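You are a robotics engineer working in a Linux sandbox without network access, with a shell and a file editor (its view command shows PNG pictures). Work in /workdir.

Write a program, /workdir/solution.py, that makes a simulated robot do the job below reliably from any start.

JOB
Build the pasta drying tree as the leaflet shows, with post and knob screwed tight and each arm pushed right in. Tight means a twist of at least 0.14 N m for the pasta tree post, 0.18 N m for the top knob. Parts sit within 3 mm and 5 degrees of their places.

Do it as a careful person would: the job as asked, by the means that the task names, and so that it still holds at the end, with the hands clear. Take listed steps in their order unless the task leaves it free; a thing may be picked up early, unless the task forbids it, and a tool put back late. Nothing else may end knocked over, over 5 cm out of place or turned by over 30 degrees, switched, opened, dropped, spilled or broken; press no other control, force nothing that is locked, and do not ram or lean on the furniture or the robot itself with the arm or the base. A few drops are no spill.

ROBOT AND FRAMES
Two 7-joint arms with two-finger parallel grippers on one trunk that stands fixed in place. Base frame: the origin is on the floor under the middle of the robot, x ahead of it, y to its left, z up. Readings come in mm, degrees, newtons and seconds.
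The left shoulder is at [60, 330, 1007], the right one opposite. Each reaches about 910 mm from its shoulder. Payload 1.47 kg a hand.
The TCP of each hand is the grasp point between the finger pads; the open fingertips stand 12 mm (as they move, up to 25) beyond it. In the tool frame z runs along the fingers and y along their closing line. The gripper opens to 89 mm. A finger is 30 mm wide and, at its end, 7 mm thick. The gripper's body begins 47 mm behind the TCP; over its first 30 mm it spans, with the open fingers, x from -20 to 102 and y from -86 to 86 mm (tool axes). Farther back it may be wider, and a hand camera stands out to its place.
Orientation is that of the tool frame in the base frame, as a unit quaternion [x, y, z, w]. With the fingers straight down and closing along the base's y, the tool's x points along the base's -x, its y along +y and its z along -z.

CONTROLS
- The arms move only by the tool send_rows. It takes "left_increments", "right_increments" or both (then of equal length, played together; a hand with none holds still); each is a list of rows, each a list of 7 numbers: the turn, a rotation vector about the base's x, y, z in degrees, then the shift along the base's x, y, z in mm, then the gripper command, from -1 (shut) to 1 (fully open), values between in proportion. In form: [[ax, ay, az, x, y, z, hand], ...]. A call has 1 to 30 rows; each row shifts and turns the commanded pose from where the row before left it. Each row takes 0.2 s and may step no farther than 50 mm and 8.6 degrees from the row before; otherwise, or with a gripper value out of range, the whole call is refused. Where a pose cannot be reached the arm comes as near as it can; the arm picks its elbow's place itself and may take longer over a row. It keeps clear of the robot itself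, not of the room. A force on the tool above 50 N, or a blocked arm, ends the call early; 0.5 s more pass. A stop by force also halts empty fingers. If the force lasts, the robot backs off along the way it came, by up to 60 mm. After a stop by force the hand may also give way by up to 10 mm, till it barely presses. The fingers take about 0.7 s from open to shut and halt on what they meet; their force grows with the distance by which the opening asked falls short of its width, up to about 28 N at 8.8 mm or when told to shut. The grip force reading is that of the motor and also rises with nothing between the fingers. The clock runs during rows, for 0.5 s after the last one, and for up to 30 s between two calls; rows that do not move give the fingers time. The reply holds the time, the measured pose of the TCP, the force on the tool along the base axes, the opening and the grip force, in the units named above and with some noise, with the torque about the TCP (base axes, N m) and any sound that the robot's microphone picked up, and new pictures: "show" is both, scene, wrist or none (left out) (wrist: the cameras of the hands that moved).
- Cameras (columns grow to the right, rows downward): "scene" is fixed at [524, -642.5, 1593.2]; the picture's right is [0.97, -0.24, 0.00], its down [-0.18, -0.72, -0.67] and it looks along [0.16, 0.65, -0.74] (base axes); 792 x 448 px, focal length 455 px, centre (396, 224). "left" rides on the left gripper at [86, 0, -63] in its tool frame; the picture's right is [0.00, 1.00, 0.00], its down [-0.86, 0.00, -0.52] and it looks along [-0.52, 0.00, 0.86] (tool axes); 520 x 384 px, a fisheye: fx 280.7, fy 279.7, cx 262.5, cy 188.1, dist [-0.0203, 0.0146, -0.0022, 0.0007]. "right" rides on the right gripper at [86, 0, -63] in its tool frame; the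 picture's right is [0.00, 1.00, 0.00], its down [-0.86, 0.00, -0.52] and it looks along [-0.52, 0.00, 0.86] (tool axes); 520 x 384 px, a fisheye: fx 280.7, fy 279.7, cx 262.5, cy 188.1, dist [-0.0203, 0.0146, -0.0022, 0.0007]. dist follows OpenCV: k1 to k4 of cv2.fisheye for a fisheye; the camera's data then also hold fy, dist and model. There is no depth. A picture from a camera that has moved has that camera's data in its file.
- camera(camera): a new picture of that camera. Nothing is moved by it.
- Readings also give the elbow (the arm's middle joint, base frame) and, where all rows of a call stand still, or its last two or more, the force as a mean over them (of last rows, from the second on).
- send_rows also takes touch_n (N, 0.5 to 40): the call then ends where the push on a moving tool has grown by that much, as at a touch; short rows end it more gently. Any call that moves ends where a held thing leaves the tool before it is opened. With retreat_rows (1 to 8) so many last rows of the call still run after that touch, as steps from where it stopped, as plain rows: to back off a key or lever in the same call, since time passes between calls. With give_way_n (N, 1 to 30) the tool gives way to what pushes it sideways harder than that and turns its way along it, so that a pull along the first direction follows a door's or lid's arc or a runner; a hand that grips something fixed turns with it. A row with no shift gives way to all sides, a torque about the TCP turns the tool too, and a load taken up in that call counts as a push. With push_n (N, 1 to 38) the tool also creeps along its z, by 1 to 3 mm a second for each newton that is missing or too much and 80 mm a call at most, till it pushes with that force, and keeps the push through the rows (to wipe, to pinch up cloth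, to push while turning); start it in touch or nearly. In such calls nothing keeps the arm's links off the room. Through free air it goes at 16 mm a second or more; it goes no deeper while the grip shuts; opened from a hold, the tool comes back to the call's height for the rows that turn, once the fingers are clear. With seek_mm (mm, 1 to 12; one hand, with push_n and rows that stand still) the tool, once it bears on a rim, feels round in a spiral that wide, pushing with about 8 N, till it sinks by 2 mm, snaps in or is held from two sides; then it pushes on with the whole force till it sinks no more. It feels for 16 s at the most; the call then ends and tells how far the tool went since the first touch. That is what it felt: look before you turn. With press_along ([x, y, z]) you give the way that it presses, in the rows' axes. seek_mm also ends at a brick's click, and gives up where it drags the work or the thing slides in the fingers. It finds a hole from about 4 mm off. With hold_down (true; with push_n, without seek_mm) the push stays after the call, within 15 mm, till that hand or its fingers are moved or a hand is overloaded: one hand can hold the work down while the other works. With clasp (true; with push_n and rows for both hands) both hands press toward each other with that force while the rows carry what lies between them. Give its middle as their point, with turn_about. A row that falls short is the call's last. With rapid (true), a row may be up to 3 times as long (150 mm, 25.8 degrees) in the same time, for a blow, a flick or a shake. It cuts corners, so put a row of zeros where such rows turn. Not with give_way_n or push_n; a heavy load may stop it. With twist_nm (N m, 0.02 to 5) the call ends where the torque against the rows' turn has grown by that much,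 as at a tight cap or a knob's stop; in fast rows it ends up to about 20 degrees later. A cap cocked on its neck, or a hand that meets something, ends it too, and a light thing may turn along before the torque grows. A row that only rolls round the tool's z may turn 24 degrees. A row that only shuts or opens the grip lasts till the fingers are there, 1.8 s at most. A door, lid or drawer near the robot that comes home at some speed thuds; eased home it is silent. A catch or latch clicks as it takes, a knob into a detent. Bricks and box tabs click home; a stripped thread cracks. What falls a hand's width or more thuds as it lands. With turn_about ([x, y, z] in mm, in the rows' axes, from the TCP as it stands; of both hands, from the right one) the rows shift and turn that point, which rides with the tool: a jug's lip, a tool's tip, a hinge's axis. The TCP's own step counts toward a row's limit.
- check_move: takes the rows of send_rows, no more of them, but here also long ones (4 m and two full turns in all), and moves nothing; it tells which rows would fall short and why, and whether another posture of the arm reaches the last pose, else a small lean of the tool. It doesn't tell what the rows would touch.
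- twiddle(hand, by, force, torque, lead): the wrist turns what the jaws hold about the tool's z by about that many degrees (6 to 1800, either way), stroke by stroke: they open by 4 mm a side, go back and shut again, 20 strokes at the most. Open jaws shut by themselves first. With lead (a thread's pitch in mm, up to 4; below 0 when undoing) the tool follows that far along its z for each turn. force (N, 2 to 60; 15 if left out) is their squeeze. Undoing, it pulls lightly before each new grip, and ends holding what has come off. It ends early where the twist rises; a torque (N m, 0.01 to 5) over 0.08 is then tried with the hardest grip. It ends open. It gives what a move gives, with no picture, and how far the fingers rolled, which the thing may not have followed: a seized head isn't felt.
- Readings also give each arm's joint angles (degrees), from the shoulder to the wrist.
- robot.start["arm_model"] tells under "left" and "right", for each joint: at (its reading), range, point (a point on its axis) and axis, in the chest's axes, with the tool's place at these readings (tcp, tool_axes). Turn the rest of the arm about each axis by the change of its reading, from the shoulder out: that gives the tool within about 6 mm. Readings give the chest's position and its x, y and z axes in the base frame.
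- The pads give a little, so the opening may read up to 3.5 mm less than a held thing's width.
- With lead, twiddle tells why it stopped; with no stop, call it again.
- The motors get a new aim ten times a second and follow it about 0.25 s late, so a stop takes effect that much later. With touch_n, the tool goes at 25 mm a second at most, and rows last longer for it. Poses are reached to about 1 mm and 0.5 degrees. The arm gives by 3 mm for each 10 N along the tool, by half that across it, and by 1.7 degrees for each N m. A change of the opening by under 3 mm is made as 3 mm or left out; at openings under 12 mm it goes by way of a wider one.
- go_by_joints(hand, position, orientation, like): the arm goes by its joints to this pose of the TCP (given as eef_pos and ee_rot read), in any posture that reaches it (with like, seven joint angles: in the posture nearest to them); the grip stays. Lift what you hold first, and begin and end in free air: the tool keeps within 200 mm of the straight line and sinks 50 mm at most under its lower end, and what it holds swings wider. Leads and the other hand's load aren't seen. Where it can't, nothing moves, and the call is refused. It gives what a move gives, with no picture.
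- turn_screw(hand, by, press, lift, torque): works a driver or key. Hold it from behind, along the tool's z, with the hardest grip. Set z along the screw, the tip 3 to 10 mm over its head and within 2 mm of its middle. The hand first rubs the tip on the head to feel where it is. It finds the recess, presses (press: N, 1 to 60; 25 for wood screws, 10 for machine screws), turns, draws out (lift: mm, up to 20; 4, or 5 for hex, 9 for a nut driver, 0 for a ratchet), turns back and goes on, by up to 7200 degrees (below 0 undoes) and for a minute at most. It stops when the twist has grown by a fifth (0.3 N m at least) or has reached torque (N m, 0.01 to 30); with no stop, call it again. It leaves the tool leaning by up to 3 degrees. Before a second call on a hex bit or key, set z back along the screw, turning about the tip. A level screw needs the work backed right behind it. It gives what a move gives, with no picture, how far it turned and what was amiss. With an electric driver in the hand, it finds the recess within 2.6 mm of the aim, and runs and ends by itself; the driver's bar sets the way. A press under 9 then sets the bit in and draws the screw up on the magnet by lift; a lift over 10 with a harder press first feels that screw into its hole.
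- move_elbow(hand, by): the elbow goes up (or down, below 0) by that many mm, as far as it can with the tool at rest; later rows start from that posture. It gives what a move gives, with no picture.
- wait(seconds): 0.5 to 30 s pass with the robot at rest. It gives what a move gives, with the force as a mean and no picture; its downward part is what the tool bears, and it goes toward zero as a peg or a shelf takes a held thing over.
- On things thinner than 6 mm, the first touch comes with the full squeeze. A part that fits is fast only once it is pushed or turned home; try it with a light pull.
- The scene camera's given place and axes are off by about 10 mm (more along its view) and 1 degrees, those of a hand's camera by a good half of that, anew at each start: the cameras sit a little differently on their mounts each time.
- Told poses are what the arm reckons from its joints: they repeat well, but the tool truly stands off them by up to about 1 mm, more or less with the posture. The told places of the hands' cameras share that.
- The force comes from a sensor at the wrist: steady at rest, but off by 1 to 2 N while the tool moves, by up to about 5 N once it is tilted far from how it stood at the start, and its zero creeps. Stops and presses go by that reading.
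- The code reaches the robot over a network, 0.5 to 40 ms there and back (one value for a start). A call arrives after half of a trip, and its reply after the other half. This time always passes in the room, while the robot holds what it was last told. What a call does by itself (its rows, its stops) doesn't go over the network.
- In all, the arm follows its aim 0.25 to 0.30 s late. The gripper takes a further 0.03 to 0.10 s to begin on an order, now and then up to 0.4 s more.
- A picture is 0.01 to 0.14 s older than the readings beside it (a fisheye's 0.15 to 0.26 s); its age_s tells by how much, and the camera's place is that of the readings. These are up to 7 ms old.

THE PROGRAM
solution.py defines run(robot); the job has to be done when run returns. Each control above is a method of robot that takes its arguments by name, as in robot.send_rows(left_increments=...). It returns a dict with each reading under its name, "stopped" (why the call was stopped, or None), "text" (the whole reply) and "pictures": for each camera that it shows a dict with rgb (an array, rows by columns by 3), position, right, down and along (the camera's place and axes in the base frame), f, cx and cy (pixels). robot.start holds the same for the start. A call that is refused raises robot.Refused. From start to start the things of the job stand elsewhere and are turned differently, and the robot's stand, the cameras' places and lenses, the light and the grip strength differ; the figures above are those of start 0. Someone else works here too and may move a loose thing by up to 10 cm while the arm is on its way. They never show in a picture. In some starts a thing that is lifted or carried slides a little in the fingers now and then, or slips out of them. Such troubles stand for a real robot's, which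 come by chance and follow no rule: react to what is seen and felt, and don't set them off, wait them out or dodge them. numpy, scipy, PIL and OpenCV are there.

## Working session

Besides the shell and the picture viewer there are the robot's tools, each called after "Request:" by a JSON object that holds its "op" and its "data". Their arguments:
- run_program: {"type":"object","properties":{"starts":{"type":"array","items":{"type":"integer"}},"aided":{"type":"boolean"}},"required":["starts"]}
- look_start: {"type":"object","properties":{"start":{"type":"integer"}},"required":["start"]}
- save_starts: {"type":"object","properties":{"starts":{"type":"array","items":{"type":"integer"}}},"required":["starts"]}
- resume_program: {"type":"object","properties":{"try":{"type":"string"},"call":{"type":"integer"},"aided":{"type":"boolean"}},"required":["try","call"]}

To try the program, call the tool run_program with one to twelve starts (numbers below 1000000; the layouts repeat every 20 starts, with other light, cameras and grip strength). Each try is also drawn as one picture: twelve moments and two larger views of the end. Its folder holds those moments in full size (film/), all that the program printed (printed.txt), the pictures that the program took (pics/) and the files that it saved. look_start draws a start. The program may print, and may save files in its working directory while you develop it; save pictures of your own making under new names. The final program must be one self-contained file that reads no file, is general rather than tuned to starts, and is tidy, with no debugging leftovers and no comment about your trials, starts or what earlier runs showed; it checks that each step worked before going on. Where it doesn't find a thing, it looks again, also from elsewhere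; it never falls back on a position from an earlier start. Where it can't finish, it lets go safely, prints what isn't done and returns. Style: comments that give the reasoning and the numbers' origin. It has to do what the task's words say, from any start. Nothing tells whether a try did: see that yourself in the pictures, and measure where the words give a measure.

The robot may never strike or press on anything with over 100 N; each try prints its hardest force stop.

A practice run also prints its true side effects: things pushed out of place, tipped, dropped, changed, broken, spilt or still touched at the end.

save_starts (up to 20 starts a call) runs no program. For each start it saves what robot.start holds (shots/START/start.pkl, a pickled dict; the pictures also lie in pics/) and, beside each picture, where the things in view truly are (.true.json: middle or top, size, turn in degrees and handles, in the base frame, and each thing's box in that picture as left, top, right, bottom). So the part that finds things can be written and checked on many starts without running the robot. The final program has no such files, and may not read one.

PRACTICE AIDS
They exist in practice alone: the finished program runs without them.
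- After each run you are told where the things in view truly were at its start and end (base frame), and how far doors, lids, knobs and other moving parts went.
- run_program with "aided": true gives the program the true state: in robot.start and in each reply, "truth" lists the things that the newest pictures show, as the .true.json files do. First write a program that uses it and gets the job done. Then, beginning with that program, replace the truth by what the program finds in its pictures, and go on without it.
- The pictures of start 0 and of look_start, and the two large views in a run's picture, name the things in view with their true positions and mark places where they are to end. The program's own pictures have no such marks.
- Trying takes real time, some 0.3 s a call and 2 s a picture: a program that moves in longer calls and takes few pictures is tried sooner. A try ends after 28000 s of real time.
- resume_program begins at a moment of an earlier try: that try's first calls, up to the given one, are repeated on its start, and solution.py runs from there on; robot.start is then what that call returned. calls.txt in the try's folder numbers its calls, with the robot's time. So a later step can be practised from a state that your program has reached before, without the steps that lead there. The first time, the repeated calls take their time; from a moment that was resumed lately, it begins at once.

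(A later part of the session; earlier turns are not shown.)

View /workdir/runs/042_start16/film.png

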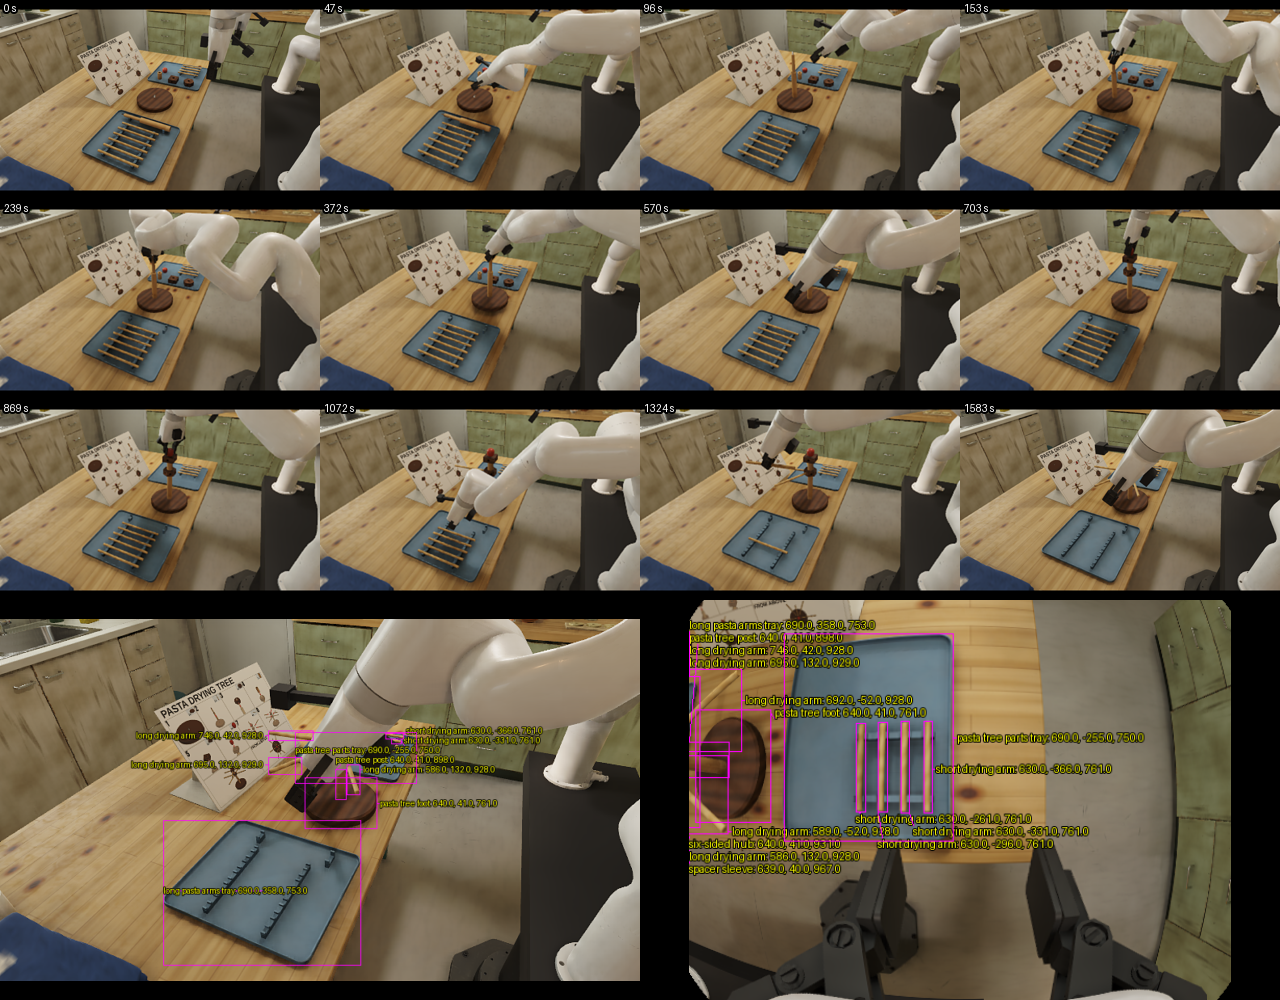

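```bash
cd /workdir && grep -n "STOP" runs/042_start4/log.txt | grep -v "changed\|torque grew" | cut -c1-220; grep -n "fell short" runs/042_start4/log.txt runs/042_start17/log.txt | cut -c1-80; n=$(grep -n "STOP" runs/042_start4/log.txt | grep -v "changed\|torque grew" | head -1 | cut -d: -f1); sed -n "$((n-12)),$((n+14))p" runs/042_start4/log.txt | cut -c1-200
```

```text
500:   take.feel r t607 [ 692.7 -111.6  776.3] az14.1 F [0.  0.1 0.4] Tz-0.06 g78.4 J 26 40 -7 110 -3 -5 11 STOP stopped in row 11 (right hand): the force on the tool change
566:   take.feel r t688 [ 692.4 -115.4  776.4] az14.7 F [-0.2 -0.5  0.6] Tz-0.04 g77.6 J 27 40 -5 109 24 -5 -15 STOP stopped in row 11 (right hand): the force on the tool change
661:   put_back.feel r t807 [ 592.5 -127.5  777.2] az80.6 F [0.1 0.  0.2] Tz-0.02 g33.6 J 9 36 -5 112 85 58 -143 STOP stopped in row 12 (right hand): the force on the tool change
692:   put_back.feel r t855 [ 596.4 -125.4  780.9] az21.1 F [0.1 0.2 0.1] Tz-0.01 g34.0 J 3 84 79 41 101 -86 -156 STOP stopped in row 12 (right hand): the force on the tool change
1843:   take.feel l t2384 [683.4 544.4 783.6] az1.1 F [-0.6 -0.6 -0.8] Tz-0.04 g16.8 J -13 49 -7 74 7 56 -21 STOP stopped in row 10 (left hand): the force on the tool passed 
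runs/042_start4/log.txt:695:SETBACK the right hand fell short of its aim
runs/042_start4/log.txt:697:SETBACK the right hand fell short of its aim
runs/042_start17/log.txt:382:SETBACK the right hand fell short of its aim
runs/042_start17/log.txt:384:SETBACK the right hand fell short of its aim
runs/042_start17/log.txt:397:SETBACK the right hand fell short of its aim
   survey.move r t594 [ 609.7 -218.3 1070.1] az-0.0 F [ 0.1 -0.1  0.4] Tz-0.01 g20.0 J 18 0 -5 107 -6 51 16 
LOOK 046_survey t595 call 451
   find square hub 1 [0.9]
   find knob 1 [0.7]
   find short arm 4 [0.4 0.9 0.8 0.2]
   pick.move r t599 [ 694.1 -111.5  829.5] az14.0 F [-0.1 -0.1 -0.1] Tz-0.03 g78.4 J 25 33 -6 110 -3 1 10 
LOOK 047_take t600 call 455
   refit square hub s 0.97 moved [-0.7 -0.4  0. ] err [-0.5  0.4  0. ]
   take.move r t601 [ 693.4 -111.6  828.5] az14.0 F [-0.1 -0.2 -0.4] Tz-0.02 g78.4 J 25 33 -7 111 -3 1 10 
   take.move r t602 [ 691.7 -111.9  828.2] az14.0 F [ 0.  -0.1 -0.4] Tz-0.03 g78.4 J 26 33 -7 111 -3 0 10 
   take.move r t603 [ 692.8 -111.3  827.4] az14.0 F [-0.1 -0.1 -0.2] Tz-0.02 g78.4 J 24 33 -6 111 -3 0 10 
   take.move r t604 [ 692.  -111.8  828.8] az14.0 F [0.  0.1 0. ] Tz-0.04 g78.4 J 26 33 -7 111 -3 0 10 
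   take.feel r t607 [ 692.7 -111.6  776.3] az14.1 F [0.  0.1 0.4] Tz-0.06 g78.4 J 26 40 -7 110 -3 -5 11 STOP stopped in row 11 (right hand): the force on the tool change
   take.move r t609 [ 692.1 -111.8  827.9] az14.0 F [-0.4 -0.3 -0.1] Tz-0.01 g78.4 J 26 33 -7 111 -3 0 10 
   took square hub  False 78
   pick.move r t612 [ 691.7 -111.7  999.1] az14.0 F [-0.1  0.1 -1. ] Tz-0.03 g78.4 J 21 22 -2 89 -1 46 6 
   rise.move r t613 [ 692.1 -112.1 1085.2] az14.0 F [-0.3 -0.2 -0.3] Tz-0.02 g78.4 J 21 21 -1 77 -1 59 6 
   survey.move r t615 [ 609.9 -217.  1069.4] az-0.1 F [-0.2  0.1 -0.3] Tz-0.03 g78.4 J 19 0 -5 108 -7 51 16 
LOOK 048_survey t617 call 467
   find square hub 1 [0.6]
   find knob 1 [0.8]
   find short arm 4 [0.3 1.  0.3 0.6]
   pick.move r t623 [ 693.8 -111.   827.9] az104.4 F [-0.2  0.  -0.2] Tz-0.03 g78.4 J 1 52 11 67 27 66 -107 
LOOK 049_take t624 call 470
   refit square hub s 0.83 moved [ 0.2 -0.9  0. ] err [ 0.6 -0.4  0. ]
   take.move r t625 [ 693.6 -112.8  828.2] az104.0 F [ 0.   0.1 -0.2] Tz-0.01 g78.4 J 0 52 12 67 28 66 -108 
   take.move r t626 [ 693.5 -112.9  828.2] az103.5 F [ 0.  -0.2 -0.2] Tz-0.01 g78.4 J 1 51 11 68 28 65 -108 
```

```bash
cd /workdir && n=$(grep -n "took short arm astray" runs/042_start17/log.txt | head -1 | cut -d: -f1); sed -n "$((n-60)),$((n+260))p" runs/042_start17/log.txt | grep -E "STEP|LOOK.*(survey|take)|find short|refit|took|SETBACK|HOLD" | cut -c1-150 | head -50; echo =====; n=$(grep -n "took long arm astray" runs/042_start19/log.txt | head -1 | cut -d: -f1); sed -n "$((n-30)),$((n+200))p" runs/042_start19/log.txt | grep -E "STEP|LOOK.*(survey|take)|find long|refit|took|SETBACK|HOLD" | cut -c1-150 | head -40
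```

```text
   took long arm  True 0
   HOLD long arm seen-believed [0.7 0.4 0.2] [-0.2 -0.   0.3] ang -0.24 true-believed [ 1.1 -0.8 -0.2] s 0.95 
== STEP add_arm right square hub call 1233 t 1738.10
LOOK 127_survey t1752 call 1243
   find short arm 4 [0.3 0.7 0.7 0.4]
LOOK 128_take t1756 call 1246
   refit short arm s 1.00 moved [-0.   0.1 -2.5] err [-0.7  0.5 -2.5]
   took short arm astray True 0
LOOK 129_survey t1795 call 1272
   find short arm 4 [0.6 0.5 0.8 0.9]
LOOK 130_take t1799 call 1276
   refit short arm s 0.90 moved [-0.4 -0.3 -2.2] err [-0.4  0.2 -2.2]
   took short arm astray True 0
LOOK 131_survey t1838 call 1301
   find short arm 4 [0.6 0.3 0.6 0.5]
LOOK 132_take t1842 call 1304
   refit short arm s 1.00 moved [-0.3  0.3 -2.1] err [-0.5  0.8 -2.1]
   took short arm astray True 0
LOOK 133_survey t1882 call 1330
   find short arm 4 [0.4 0.8 0.6 0.7]
LOOK 134_take t1886 call 1333
   refit short arm s 1.00 moved [-0.5 -0.2 -1.7] err [-0.6  0.5 -1.7]
LOOK 135_take t1894 call 1341
   refit short arm s 0.93 moved [ 0.1 -0.   0. ] err [-0.5  0.5 -1.7]
   took short arm  True 0
   HOLD short arm seen-believed [1.5 1.3 1.2] [-1.   0.   0.9] ang -0.16 true-believed [-2.  -0.2  1.6] s 0.90 
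== STEP add_arm right square hub call 1398 t 1978.20
LOOK 139_survey t1986 call 1404
   find short arm 3 [0.6 0.3 0.4]
LOOK 140_take t1990 call 1407
   refit short arm s 0.71 moved [-0.6  0.   0. ] err [-0.7  0.3  0. ]
LOOK 141_take t1997 call 1413
   refit short arm s 0.93 moved [-0.3 -0.   0. ] err [-1.   0.3  0. ]
   took short arm  True 0
   HOLD short arm seen-believed [0.9 0.9 0.9] [ 0.9 -0.  -0. ] ang -0.02 true-believed [ 0.4 -0.7  0.7] s 0.90 
== STEP add_arm right square hub call 1447 t 2051.70
LOOK 145_survey t2059 call 1452
   find short arm 2 [0.3 0.4]
LOOK 146_take t2063 call 1455
   refit short arm s 0.95 moved [-0.3  0.1 -1.3] err [-0.6  0.4 -1.3]
LOOK 147_take t2072 call 1463
   refit short arm s 1.00 moved [-0.1  0.1  0. ] err [-0.8  0.5 -1.3]
   took short arm  True 0
   HOLD short arm seen-believed [ 3.6  5.9 14.3] [ 1.3 -0.  -5.7] ang -7.31 true-believed [ 0.6 -0.4  1.6] s 0.56 
SETBACK the short arm has slid in the fingers
== STEP add_arm right square hub call 1480 t 2104.80
LOOK 149_survey t2107 call 1483
   find short arm 2 [0.6 0.6]
LOOK 150_take t2112 call 1487
   refit short arm s 1.00 moved [-0.6  0.2 -2.2] err [-0.1  0.5 -2.2]
=====
== STEP add_arm left six-sided hub call 836 t 1130.30
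LOOK 074_survey t1143 call 845
   find long arm 6 [1.1 0.7 0.9 0.9 0.6 0.6]
LOOK 075_take t1147 call 848
   refit long arm s 0.90 moved [-2.2 -0.2  1. ] err [-1.8 -0.5  1. ]
   took long arm astray True 0
LOOK 076_survey t1183 call 869
   find long arm 6 [0.6 0.7 1.3 0.6 0.8 1.4]
LOOK 077_take t1188 call 873
   refit long arm s 1.00 moved [-1.2 -0.   0. ] err [-0.7 -0.7  0. ]
LOOK 078_take t1198 call 883
   refit long arm s 1.00 moved [ 0.  -0.1  0. ] err [-0.7 -0.8  0. ]
   took long arm  True 0
   HOLD long arm seen-believed [0.9 0.7 0.5] [-0.1  0.   0.7] ang -0.10 true-believed [0.3 0.4 1.3] s 0.95 
== STEP add_arm left six-sided hub call 913 t 1252.30
LOOK 082_survey t1259 call 918
   find long arm 5 [1.2 1.1 0.8 0.6 1.3]
LOOK 083_take t1263 call 921
   refit long arm s 0.89 moved [-1.8  0.1  0.7] err [-1.8 -1.1  0.7]
   took long arm astray True 0
LOOK 084_survey t1300 call 942
   find long arm 5 [1.5 1.5 1.  1.  1.2]
LOOK 085_take t1304 call 945
   refit long arm s 0.89 moved [-1.7  0.2  0.7] err [-1.  -1.   0.7]
   took long arm astray True 0
LOOK 086_survey t1337 call 965
   find long arm 5 [0.5 1.1 0.5 1.  0.5]
LOOK 087_take t1341 call 968
   refit long arm s 0.95 moved [-1.7 -0.   0.5] err [-1.2 -0.2  0.5]
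   took long arm astray True 0
LOOK 088_survey t1380 call 992
   find long arm 5 [1.7 0.9 1.  1.3 0.8]
LOOK 089_take t1384 call 995
   refit long arm s 0.95 moved [-1.8  0.2  0.8] err [-1.5 -0.6  0.8]
   took long arm astray True 0
LOOK 090_survey t1418 call 1015
   find long arm 5 [1.2 1.4 1.3 1.1 1.2]
LOOK 091_take t1423 call 1018
   refit long arm s 0.74 moved [-1.2 -0.3  0. ] err [-0.6 -1.3  0. ]
LOOK 092_take t1429 call 1024
```

```bash
cd /workdir && n=$(grep -n "DROP long arm h113" runs/042_start4/log.txt | head -1 | cut -d: -f1); sed -n "$n,\$p" runs/042_start4/log.txt | grep -E "refit|take.feel|shut_on" | cut -c1-112 | sed -E 's/ F \[.*Tz[-0-9.]+//; s/J [-0-9 ]+//; s/ +/ /g' | head -44; echo ====;  n=$(grep -n "DROP short arm h124" runs/042_start15/log.txt | head -1 | cut -d: -f1); sed -n "$n,\$p" runs/042_start15/log.txt | grep -E "refit|take.feel|shut_on|find short" | cut -c1-112 | sed -E 's/ F \[.*Tz[-0-9.]+//; s/J [-0-9 ]+//; s/ +/ /g' | head -40; grep -A8 "DROP short arm h124" runs/042_start15/log.txt | grep LOOK;  grep -A8 "DROP long arm h113" runs/042_start4/log.txt | grep LOOK
```

```text
 refit long arm s 1.00 moved [-0. 0.2 0. ] err [-0.5 0.2 0. ]
 take.feel l t1697 [682. 526.2 795.3] az0.4 g24.0 STOP s
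 refit long arm s 1.00 moved [0.3 0.1 0. ] err [-0.2 0.2 0. ]
 take.feel l t1714 [680.1 541.5 794.9] az1.1 g24.0 STOP st
 refit long arm s 1.00 moved [0. 0.1 0. ] err [-0.3 0.1 0. ]
 take.feel l t1732 [682.8 525.9 794.5] az0.5 g16.8 STOP s
 refit long arm s 1.00 moved [ 0.5 -0. 0. ] err [0.1 0.2 0. ]
 take.feel l t1752 [704.1 522.6 783.4] az0.7 g16.8 STOP sto
 refit long arm s 0.96 moved [ 0.7 -0.2 0. ] err [ 0.4 -0.6 0. ]
 take.feel l t1771 [700.5 546.1 783.5] az1.1 g16.8 STOP sto
 refit long arm s 0.91 moved [ 0.4 -0.2 0. ] err [0.2 0.2 0. ]
 take.feel l t1790 [684. 522.1 784. ] az0.6 g16.8 STOP sto
 refit long arm s 0.96 moved [1. 0.1 0. ] err [ 0.5 -0.4 0. ]
 take.feel l t1810 [680.9 545.5 783.6] az0.8 g16.8 STOP sto
 refit long arm s 1.00 moved [ 0.9 -0.2 0. ] err [ 1.1 -0.4 0. ]
 take.feel l t1831 [661. 545.9 783.4] az1.3 g16.8 STOP sto
 refit long arm s 1.00 moved [1. 0. 0.] err [1.2 0.3 0. ]
 take.feel l t1850 [664.6 521.8 783.4] az0.3 g16.8 STOP sto
 refit long arm s 0.95 moved [ 0.3 -0. 0. ] err [ 0.2 -0.4 0. ]
 take.feel l t1871 [701.7 546.1 783.6] az1.1 g16.8 STOP sto
 refit long arm s 1.00 moved [0.5 0.4 0. ] err [0.8 0.6 0. ]
 take.feel l t1891 [704.2 521.8 783.5] az0.6 g16.8 STOP sto
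 refit long arm s 0.96 moved [0.2 0.2 0. ] err [-0.4 0.5 0. ]
 take.feel l t1913 [684.2 521. 783.4] az0.2 g16.8 STOP sto
 refit long arm s 0.91 moved [ 0.3 -0.5 0. ] err [ 0.2 -0.3 0. ]
 take.feel l t1931 [681.5 546.4 783.3] az0.9 g16.8 STOP sto
 refit long arm s 1.00 moved [ 0.9 -0.1 0. ] err [ 0.9 -0.3 0. ]
 take.feel l t1949 [661.7 545.6 783.6] az0.8 g16.8 STOP sto
 refit long arm s 1.00 moved [1.4 0.6 0. ] err [0.6 0.4 0. ]
 take.feel l t1970 [665.5 521.8 783.7] az0.2 g16.8 STOP sto
 refit long arm s 1.00 moved [ 0.1 -0.3 0. ] err [-0. -0.3 0. ]
 take.feel l t1988 [681.4 542.4 782.5] az1.1 g16.8 STOP s
 refit long arm s 0.96 moved [ 0.9 -0.1 0. ] err [ 0.4 -0.4 0. ]
 take.feel l t2010 [684.7 518.6 783.1] az0.8 g16.8 STOP sto
 refit long arm s 0.96 moved [ 0.5 -0.3 0. ] err [ 0. -0.6 0. ]
 take.feel l t2030 [703.9 518.5 782.7] az0.9 g16.8 STOP sto
 refit long arm s 1.00 moved [ 1.2 -0.1 0. ] err [ 0.8 -0.6 0. ]
 take.feel l t2052 [685.9 521.6 782.4] az0.8 g16.8 STOP s
 refit long arm s 1.00 moved [ 1.3 -0.3 0. ] err [ 0.9 -0.7 0. ]
 take.feel l t2073 [705.3 518.5 782.9] az1.1 g16.8 STOP sto
 refit long arm s 1.00 moved [1.6 0. 0. ] err [ 1. -0.3 0. ]
 take.feel l t2093 [664.7 518.8 783.3] az0.7 g16.8 STOP sto
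 refit long arm s 0.96 moved [ 0.7 -0.3 0. ] err [ 0. -0.4 0. ]
 take.feel l t2114 [682.6 545.7 783.5] az1.1 g16.8 STOP sto
====
 find short arm 4 [ 0.4 21.4 0.8 4.8]
 refit short arm s 0.75 moved [-0.6 -0.6 0. ] err [-0.6 -0.3 0. ]
 take.feel r t1566 [ 624.5 -380.9 774. ] az1.9 g23.6 
 refit short arm s 0.92 moved [-0.1 0.1 0. ] err [-0.8 -0.2 0. ]
 take.shut_on r t1571 [ 624.4 -380.6 774.4] az2.3 g9.6 
 push_home.shut_on r t1615 [ 718. 25. 1005.] az0.4 g10.0 
 find short arm 3 [ 3.7 23.3 0.9]
 refit short arm s 0.98 moved [1.1 0.3 4.1] err [-0.4 0.2 0.7]
 take.feel r t1644 [ 589.3 -271.5 785.5] az64.8 g23.6 STOP s
 find short arm 3 [2.2 4.8 0.3]
 refit short arm s 0.79 moved [-0.1 -0. 0. ] err [ 0.2 -0.1 0. ]
 take.feel r t1664 [ 622.9 -311.3 774.1] az2.5 g23.6 
 refit short arm s 0.96 moved [-0.6 -0.1 0. ] err [-0.4 -0.2 0. ]
 take.shut_on r t1667 [ 622.1 -310.6 774.1] az1.5 g9.6 
 push_home.shut_on r t1711 [ 629. 117.4 1011. ] az89.5 g10.0 
 find short arm 2 [2.1 0.6]
 refit short arm s 0.88 moved [-0.7 -0.3 0. ] err [-0.2 0. 0. ]
 take.feel r t1736 [ 622.8 -346.5 773.9] az1.8 g24.0 
 refit short arm s 0.96 moved [-0.3 0.1 0. ] err [-0.4 0.1 0. ]
 take.shut_on r t1740 [ 622.4 -344.7 774.2] az1.9 g10.0 
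 push_home.shut_on r t1781 [ 633.9 -40.5 1013.5] az89.8 g9.6 
 find short arm 1 [1.]
 refit short arm s 0.88 moved [-2.7 -2.5 0. ] err [-2.9 -2.6 -1. ]
 take.feel r t1804 [ 578.5 -290.2 785.4] az41.9 g24.0 S
 find short arm 1 [1.3]
 refit short arm s 0.88 moved [-2.3 -2.5 0. ] err [-2.8 -1.9 -1. ]
 take.feel r t1824 [ 578.8 -291.3 785.8] az41.8 g23.6 S
 find short arm 1 [1.4]
 refit short arm s 0.82 moved [-1.8 -2.7 0. ] err [-2.7 -2.6 -1. ]
 take.feel r t1843 [ 578.9 -292. 786.6] az42.1 g23.6 S
 find short arm 1 [1.4]
 refit short arm s 0.91 moved [ 0.4 -0.1 1. ] err [-0.5 0.3 0. ]
 take.feel r t1861 [ 580.2 -290.2 785.6] az41.9 g23.6 STOP s
 find short arm 1 [1.5]
 refit short arm s 0.87 moved [0.7 0.1 1. ] err [-0.4 0.5 -0. ]
 take.feel r t1878 [ 595.1 -277.4 785.7] az41.7 g23.6 STOP s
 find short arm 1 [1.1]
 refit short arm s 0.88 moved [-0.2 -0.5 0.3] err [-0.6 -0.6 -0.7]
 take.feel r t1896 [ 566.2 -304.7 785.5] az41.9 g23.6 STOP s
 find short arm 1 [1.2]
LOOK 114_look_down t1555 call 1142
LOOK 121_survey t1688 call 1224
```

```bash
cd /workdir && sed -n 368,400p runs/042_start17/log.txt | cut -c1-175; echo; sed -n 672,702p runs/042_start4/log.txt | cut -c1-175; n=$(grep -n "didn't go in" runs/042_start19/log.txt | head -1 | cut -d: -f1); echo; sed -n "$((n-75)),$((n))p" runs/042_start19/log.txt | grep -E "HOLD|locate|TRUE|held|worm" | cut -c1-200 | head -30
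```

```text
   take.move r t469 [ 588.1 -128.7  827.6] az67.1 F [0.1 0.1 0. ] Tz0.01 g80.0 J -44 65 61 96 -176 -24 96 
   take.move r t470 [ 587.5 -127.9  828.3] az67.0 F [-0.1  0.1  0.5] Tz-0.01 g80.0 J -43 63 58 96 -168 -24 89 
   take.feel r t473 [ 587.3 -127.8  773.2] az67.0 F [0.1 0.4 0.3] Tz0.00 g80.0 J -41 69 51 96 -156 -22 71 
   take.move r t474 [ 587.2 -127.7  773.4] az67.0 F [0.2 0.3 0.3] Tz0.01 g80.0 J -41 69 51 96 -156 -22 71 
   take.move r t475 [ 588.7 -128.5  773. ] az67.0 F [0.  0.6 0.3] Tz-0.03 g80.0 J -41 69 51 95 -156 -22 71 
   take.move r t476 [ 586.5 -127.7  772.9] az67.0 F [0.6 0.2 0.2] Tz0.06 g80.0 J -40 68 51 96 -155 -22 72 
   take.move r t476 [ 588.  -128.6  772.8] az67.0 F [0.2 0.3 0.4] Tz0.00 g80.0 J -41 69 51 95 -155 -22 71 
LOOK 035_take t477 call 355
   refit six-sided hub s 1.00 moved [-0.3 -0.1  0. ] err [-0.5 -0.2  0. ]
   take.shut_on r t478 [ 588.2 -128.5  772.7] az67.0 F [0.  0.1 0.4] Tz0.00 g56.0 J -41 69 51 95 -155 -22 71 
   take.move r t480 [ 587.5 -127.2  828.5] az67.0 F [-0.1  0.  -0.3] Tz-0.01 g56.0 J -41 60 51 98 -151 -25 74 
   took six-sided hub  True 0
   pick.move r t483 [ 587.8 -127.3  999.8] az66.8 F [ 0.2  0.3 -0.7] Tz0.00 g56.0 J 16 40 -8 54 -155 -73 119 
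   rise.move r t485 [ 586.6 -128.3 1060. ] az66.6 F [ 0.  -0.2 -0.4] Tz0.00 g56.0 J 16 51 -13 24 -151 -90 126  right hand out of reach, approached as far as the arm can: row 3
SETBACK the right hand fell short of its aim
   rise.move r t486 [ 585.7 -128.3 1062.7] az66.7 F [ 0.4 -0.1 -0.4] Tz0.02 g56.0 J 16 51 -14 25 -150 -90 125  right hand out of reach, approached as far as the arm can: row 1
SETBACK the right hand fell short of its aim
   go_by_joints.move r t488 [ 539.5 -420.2 1085.5] az0.0 F [ 0.2  0.2 -0.3] Tz-0.01 g56.0 J 16 6 -36 90 -163 -55 155 
   go_by_joints.move r t490 [ 713.3 -422.3 1348.6] az-8.2 F [ 0.6 -0.3  0. ] Tz0.04 g56.0 J 12 18 -38 54 -146 -32 159 
   go_by_joints.move r t492 [ 539.7 -419.2 1084.7] az0.1 F [ 0.2 -0.1  0.1] Tz0.02 g56.0 J 21 7 -41 90 -162 -55 154 
   posture [  16   51  -14   25 -150  -90  125] [  21    7  -41   90 -162  -55  154] [ 539.7 -419.2 1084.7] dt 6.90 None
   put_back.move r t498 [ 588.1 -129.2  827.7] az67.2 F [ 0.2 -0.3 -0.3] Tz0.04 g56.0 J -16 46 14 105 -101 -44 37 
   put_back.move r t499 [ 588.8 -128.8  827.4] az67.3 F [-0.1 -0.6 -0.2] Tz0.02 g56.0 J -16 46 14 105 -101 -44 37 
   put_back.move r t500 [ 587.2 -128.   827.5] az66.7 F [ 0.   0.1 -0.2] Tz-0.01 g56.0 J -17 46 15 106 -99 -43 35 
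   put_back.move r t501 [ 588.9 -128.6  828.5] az66.7 F [ 0.1 -0.2 -0.1] Tz0.02 g56.0 J -16 45 14 106 -100 -43 37 
   put_back.feel r t504 [ 588.9 -128.3  776.3] az66.7 F [ 0.3  0.3 -0.4] Tz0.03 g56.0 J -17 53 15 105 -96 -41 28 STOP stopped in row 12 (right hand): the force on the tool cha
   put_back.open r t505 [ 588.9 -128.3  776.3] az66.7 F [0.3 0.2 0.1] Tz0.03 g72.5 J -17 53 15 105 -96 -41 28 
   put_back.move r t508 [ 587.7 -128.9 1000.3] az67.2 F [ 0.2 -0.4  0. ] Tz0.02 g72.5 J 23 42 -25 54 -143 -76 112 
   rise.move r t510 [ 587.  -129.4 1056.3] az66.8 F [0.2 0.2 0.3] Tz0.00 g72.5 J 18 52 -28 26 -138 -92 122  right hand out of reach, approached as far as the arm can: row 3 (r
SETBACK the right hand fell short of its aim
   posture [  18   52  -28   26 -138  -92  122] [-15 -19   2 129  11  40 -19] [ 540.1 -419.6 1084.4] dt 5.20 None
== STEP thread six-sided hub call 375 t 515.20
   survey.move r t517 [ 628.6 -194.  1070.4] az-0.1 F [ 0.4 -0.5  0.6] Tz0.03 g72.5 J -7 4 23 102 -10 52 20 

   take.move r t823 [ 583.2 -115.3  830.1] az-9.0 F [ 0.1  0.1 -0.2] Tz-0.06 g53.2 J 58 38 -15 126 63 -42 -11 
   take.move r t824 [ 584.7 -114.6  829.9] az-9.0 F [ 0.5  0.2 -0.4] Tz-0.07 g53.2 J 58 39 -15 126 64 -41 -11 
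   take.move r t825 [ 584.4 -114.7  829.6] az-8.5 F [ 0.1  0.3 -0.5] Tz-0.08 g53.2 J 58 39 -14 126 62 -42 -10 
   take.move r t825 [ 583.4 -115.   830.4] az-9.0 F [ 0.   0.2 -0.4] Tz-0.07 g53.2 J 58 38 -15 126 64 -42 -11 
   take.feel r t828 [ 583.9 -115.   775.9] az-9.0 F [ 0.2  0.2 -0.2] Tz-0.06 g53.2 J 55 47 -12 124 58 -45 -2 
   take.move r t829 [ 584.  -115.1  774.6] az-9.0 F [ 0.1  0.2 -0.1] Tz-0.06 g53.2 J 55 48 -12 124 58 -45 -2 
   take.shut_on r t830 [ 584.  -115.1  774.6] az-9.0 F [ 0.2  0.1 -0.1] Tz-0.06 g34.0 J 55 48 -12 124 58 -45 -2 
   take.move r t832 [ 583.  -115.6  829.9] az-8.5 F [ 0.   0.3 -0.8] Tz-0.07 g34.0 J 57 38 -14 127 62 -42 -10 
   took knob astray True 0
   pick.move r t835 [ 583.  -114.6 1000. ] az-8.4 F [-0.2  0.2 -0.8] Tz-0.03 g34.0 J 13 37 30 63 144 -69 -127 
   rise.move r t837 [ 582.2 -114.6 1085.2] az-8.5 F [ 0.3  0.2 -0.5] Tz-0.04 g34.0 J 21 50 33 24 137 -92 -138 
   park.move r t839 [ 541.1 -421.1 1085.1] az-0.0 F [-0.1  0.1 -0.6] Tz-0.03 g34.0 J -76 17 79 90 160 -55 -175 
   go_by_joints.move r t840 [ 539.9 -420.  1085.1] az0.0 F [-0.3  0.4 -0.3] Tz-0.07 g34.0 J -77 18 81 90 159 -55 -174 
   go_by_joints.move r t842 [ 712.7 -420.8 1347.8] az-7.9 F [-0.3  0.  -0.5] Tz-0.04 g34.0 J -45 25 73 60 112 -38 -140 
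   go_by_joints.move r t845 [ 539.6 -420.  1085.7] az-0.6 F [ 0.1  0.3 -0.4] Tz-0.06 g34.0 J -79 30 96 93 139 -61 -159 
   posture [ -76   17   79   90  160  -55 -175] [ -79   30   96   93  139  -61 -159] [ 539.6 -420.  1085.7] dt 5.40 None
   put_back.move r t850 [ 600.5 -124.7  836.4] az21.1 F [ 0.   0.2 -0.5] Tz-0.02 g34.0 J 7 80 81 33 101 -91 -161  right hand out of reach, approached as far as the arm can: ro
   put_back.move r t851 [ 599.2 -125.2  836.6] az21.1 F [-0.1  0.2 -0.5] Tz-0.01 g34.0 J 7 80 81 32 102 -91 -161  right hand out of reach, approached as far as the arm can: ro
   put_back.move r t851 [ 598.2 -125.3  836.7] az21.1 F [ 0.1  0.3 -0.6] Tz-0.02 g34.0 J 8 80 81 30 101 -92 -162  right hand out of reach, approached as far as the arm can: ro
   put_back.move r t852 [ 597.4 -126.4  836.8] az21.1 F [ 0.2  0.3 -0.3] Tz-0.01 g34.0 J 8 80 81 30 102 -92 -162  right hand out of reach, approached as far as the arm can: ro
   put_back.feel r t855 [ 596.4 -125.4  780.9] az21.1 F [0.1 0.2 0.1] Tz-0.01 g34.0 J 3 84 79 41 101 -86 -156 STOP stopped in row 12 (right hand): the force on the tool change
   put_back.open r t856 [ 597.3 -126.1  780.8] az21.1 F [ 0.   0.1 -0.3] Tz-0.01 g50.0 J 4 84 79 39 101 -86 -157 
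   put_back.move r t857 [ 596.8 -126.5  785.7] az20.9 F [0.3 0.  0. ] Tz-0.02 g50.0 J 8 85 83 31 98 -89 -161  right hand out of reach, approached as far as the arm can: row 1 
SETBACK the right hand fell short of its aim
   rise.move r t858 [ 595.6 -126.7  827.6] az20.9 F [-0.2  0.4 -0.1] Tz-0.01 g50.0 J 13 83 85 21 96 -94 -166  right hand out of reach, approached as far as the arm can: row 2 
SETBACK the right hand fell short of its aim
   posture [  13   83   85   21   96  -94 -166] [-16 -19   3 129  11  40 -19] [ 539.6 -419.2 1084.8] dt 4.10 None
== STEP thread knob call 633 t 862.90
   survey.move r t865 [ 608.9 -219.1 1070.4] az-0.0 F [0.1 0.3 0. ] Tz-0.04 g50.0 J -10 0 23 108 -6 50 16 
LOOK 068_survey t866 call 636
   find knob 1 [0.6]

   push.worm r t2102 [ 666.5  -56.2 1015.8] az89.8 F [-0.3 -2.2 -1.7] Tz0.02 g9.6 J 4 19 16 97 35 40 -101 STOP stopped in row 14 (right hand): the force on the tool change
   push.worm r t2103 [ 667.7  -56.3 1016. ] az89.9 F [-0.2 -2.  -0.9] Tz0.03 g9.6 J 4 19 16 97 35 40 -101 STOP stopped in row 2 (right hand): the force on the tool changed
   push.worm r t2108 [ 666.   -54.5 1013.2] az90.1 F [ 0.1 -1.6 -1.9] Tz0.03 g9.6 J 3 18 17 99 36 37 -103 STOP stopped in row 16 (right hand): the force on the tool change
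   push.worm r t2110 [ 665.6  -53.9 1012.8] az89.9 F [ 0.7 -0.9 -2. ] Tz-0.06 g9.6 J 3 18 17 100 37 35 -104 STOP stopped in row 5 (right hand): the force on the tool changed
   push.worm r t2118 [ 670.   -56.7 1013.5] az90.1 F [-0.1 -1.8 -1.5] Tz-0.01 g9.6 J 3 20 16 95 34 41 -100 STOP stopped in row 14 (right hand): the force on the tool change
   push.worm r t2120 [ 668.9  -56.3 1013.4] az90.0 F [-0.8 -2.9 -1.1] Tz0.06 g9.6 J 3 19 17 98 35 37 -102 STOP stopped in row 5 (right hand): the force on the tool changed
   push.worm r t2127 [ 670.9  -56.6 1015.5] az90.3 F [-0.5 -1.8 -1.2] Tz-0.01 g9.6 J 2 22 16 92 32 45 -97 STOP stopped in row 13 (right hand): the force on the tool change
   push.worm r t2128 [ 670.1  -56.8 1016.4] az90.2 F [-0.8 -3.2 -1.3] Tz0.03 g9.6 J 2 20 17 95 33 41 -100 STOP stopped in row 5 (right hand): the force on the tool changed
   push.worm r t2136 [ 668.5  -56.6 1018.4] az89.9 F [ 0.1 -2.5 -0.9] Tz0.01 g9.6 J 2 20 17 94 33 43 -98 STOP stopped in row 13 (right hand): the force on the tool change
   push.worm r t2137 [ 668.9  -56.6 1018.7] az90.1 F [ 0.1 -2.4 -1.4] Tz0.01 g9.6 J 2 19 18 96 33 40 -100 STOP stopped in row 3 (right hand): the force on the tool changed
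   push.worm r t2145 [ 666.5  -56.6 1017.4] az90.2 F [-0.3 -2.3 -1.2] Tz0.03 g9.6 J 2 21 17 93 32 45 -97 STOP stopped in row 13 (right hand): the force on the tool change
   push.worm r t2146 [ 665.3  -56.6 1017.7] az90.2 F [ 0.5 -2.7 -1.1] Tz-0.01 g9.6 J 1 19 18 97 33 40 -99 STOP stopped in row 4 (right hand): the force on the tool changed
   push.worm r t2151 [ 665.5  -56.7 1015.8] az90.2 F [-0.3 -1.4 -1.4] Tz-0.01 g9.6 J 1 21 18 93 32 46 -96 STOP stopped in row 11 (right hand): the force on the tool change
   push.worm r t2153 [ 665.   -56.4 1016.8] az90.0 F [-0.6 -2.4 -0.9] Tz0.01 g9.6 J 1 20 18 95 33 42 -98 STOP stopped in row 5 (right hand): the force on the tool changed
   push.worm r t2160 [ 665.5  -55.2 1013.6] az90.0 F [ 0.5 -2.3 -1.1] Tz0.04 g9.6 J 1 19 19 98 34 38 -101 STOP stopped in row 15 (right hand): the force on the tool change
   push.worm r t2162 [ 666.   -52.9 1013.9] az90.0 F [ 0.2 -1.1 -1.4] Tz-0.02 g9.6 J 1 20 19 96 32 41 -98 STOP stopped in row 6 (right hand): the force on the tool changed
   push.worm r t2163 [ 666.4  -52.1 1013.3] az89.6 F [ 0.9 -0.9 -1.3] Tz-0.05 g9.6 J 1 22 18 92 31 45 -95 STOP stopped in row 5 (right hand): the force on the tool changed
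   push.worm r t2170 [ 666.2  -54.6 1012.6] az90.1 F [-0.3 -1.2 -0.7] Tz0.06 g9.6 J 0 19 20 98 34 38 -101 STOP stopped in row 15 (right hand): the force on the tool change
   push.worm r t2172 [ 666.3  -50.9 1012.5] az89.8 F [-1.4 -1.2 -1. ] Tz0.15 g9.6 J 1 19 20 98 33 37 -100 STOP stopped in row 10 (right hand): the force on the tool change
   push.worm r t2173 [ 667.   -50.7 1013.5] az90.1 F [-0.5 -1.2 -1.1] Tz0.06 g9.6 J 1 20 19 95 31 41 -97 STOP stopped in row 3 (right hand): the force on the tool changed
   push.worm r t2179 [ 669.4  -56.9 1012.8] az90.4 F [-0.9 -1.8 -1.1] Tz0.07 g9.6 J 0 21 20 95 33 41 -99 STOP stopped in row 10 (right hand): the force on the tool change
   push.worm r t2180 [ 667.4  -55.4 1012.6] az90.7 F [-1.  -1.2 -1.2] Tz0.14 g9.6 J 0 19 21 99 34 36 -102 STOP stopped in row 5 (right hand): the force on the tool changed
   push.worm r t2182 [ 669.   -56.6 1012.8] az90.5 F [-0.6 -1.8 -1. ] Tz0.09 g9.6 J 0 20 20 96 32 39 -100 STOP stopped in row 3 (right hand): the force on the tool changed
   push.worm r t2187 [ 672.9  -57.6 1012.8] az90.0 F [ 0.  -2.1 -1.6] Tz0.01 g9.6 J 0 23 19 91 30 46 -95 STOP stopped in row 12 (right hand): the force on the tool change
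   push.worm r t2188 [ 673.3  -57.5 1013.6] az89.8 F [-0.1 -2.2 -1.3] Tz0.02 g9.6 J 0 21 20 94 32 41 -98 STOP stopped in row 3 (right hand): the force on the tool changed
   push.worm r t2195 [ 673.3  -57.5 1015.9] az89.9 F [-0.2 -2.4 -1. ] Tz0.03 g9.6 J 0 23 19 90 30 47 -94 STOP stopped in row 11 (right hand): the force on the tool change
   push.worm r t2196 [ 671.8  -57.5 1015.8] az89.6 F [ 0.3 -3.  -1.4] Tz0.00 g9.6 J 0 22 20 93 31 44 -96 STOP stopped in row 4 (right hand): the force on the tool changed
   push.worm r t2201 [ 670.5  -58.  1018.1] az90.0 F [-0.1 -1.9 -1.4] Tz-0.01 g9.6 J -1 20 21 96 33 39 -100 STOP stopped in row 9 (right hand): the force on the tool changed
   push.worm r t2202 [ 668.8  -57.7 1018. ] az89.9 F [-0.2 -3.  -2. ] Tz0.05 g9.6 J -1 18 23 101 36 33 -105 STOP stopped in row 4 (right hand): the force on the tool changed
```

```bash
cd /workdir && n=$(grep -n "didn't go in" runs/042_start19/log.txt | head -1 | cut -d: -f1); m=$(head -$n runs/042_start19/log.txt | grep -n "== STEP" | tail -1 | cut -d: -f1); sed -n "$m,$((n+110))p" runs/042_start19/log.txt | grep -E "STEP|HOLD|locate|held|refit|ARM|LOOK.*(show|insert)|SETB" | cut -c1-200; grep -n "go_by_joints\|^3[5-6][0-9]" runs/042_start17/calls.txt | sed -n 1,40p | cut -c1-120 | awk -F: '$1>350 && $1<372'
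```

```text
== STEP add_arm right square hub call 1440 t 2034.70
   refit short arm s 1.00 moved [-1.   0.  -1.8] err [ 0.5 -1.  -1.8]
   refit short arm s 0.91 moved [0.1 0.3 0. ] err [ 0.7 -0.7 -1.8]
LOOK 145_show t2069 call 1466
   HOLD short arm seen-believed [0.7 1.5 2.2] [-0.1  0.   1.5] ang 0.67 true-believed [-0.7  1.5  1.5] s 0.90 
LOOK 146_insert t2076 call 1470
   held-true [ 1.2 -0.5 -1.2] ztop [1121.0, 1132.0] tilt 7 yaw 90.00
   locate True by [-0.4  0.5] 0.0 err [ 1.7 -0.3] 0.2 s 0.80
SETBACK a short arm didn't go in
== STEP add_arm right square hub call 1571 t 2226.90
   locate True by [ 0.1 -1.2] -0.0 err [ 1.2 -1.1] 0.1 s 0.79
   ARM tip None true 11.50
   locate True by [-0.1 -0.1] -0.0 err [ 1.  -1.1] 0.1 s 0.76
   ARM tip None true 11.50
   refit short arm s 0.99 moved [-1.1  0.7  0. ] err [ 0.4 -0.6  0. ]
   refit short arm s 0.96 moved [-0.8 -0.2  0. ] err [-0.4 -0.8  0. ]
LOOK 152_show t2262 call 1600
   HOLD short arm seen-believed [5.2 2.2 1.1] [ 0.6 -0.  -2.1] ang 2.56 true-believed [ 0.8  1.2 -1.5] s 0.90 
LOOK 153_insert t2269 call 1604
   held-true [ 0.8 -0.9  0.1] ztop [1114.0, 1132.0] tilt 8 yaw 91.00
   locate True by [0.4 0.5] 0.0 err [ 1.5 -0.6] 0.1 s 0.75
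   locate True by [ 0.4 -0.1] 0.3 err [ 1.5 -1.2] 0.4 s 0.74
   ARM tip 10.68 true 11.53
== STEP add_arm right square hub call 1623 t 2299.70
   refit short arm s 0.94 moved [-0.8  0.2 -1.9] err [ 0.5 -0.7 -1.9]
   refit short arm s 1.00 moved [0.1 0.1 0. ] err [ 0.7 -0.7 -1.9]
SETBACK dropped on purpose
== STEP add_arm right square hub call 1648 t 2331.10
   refit short arm s 0.84 moved [-0.7  0.3  0. ] err [ 0.4 -0.6  0. ]
351:351 475.0 s send_rows
352:352 476.0 s send_rows
353:353 476.9 s send_rows
354:354 477.7 s send_rows
355:355 477.7 s camera
356:356 478.9 s send_rows
357:357 480.5 s send_rows
358:358 483.7 s send_rows
359:359 485.2 s send_rows
360:360 486.0 s send_rows
361:361 488.5 s send_rows
362:362 490.7 s send_rows
363:363 492.9 s send_rows
364:364 498.1 s send_rows
365:365 499.1 s send_rows
366:366 500.0 s send_rows
367:367 501.0 s send_rows
368:368 504.1 s send_rows
369:369 505.1 s send_rows
```

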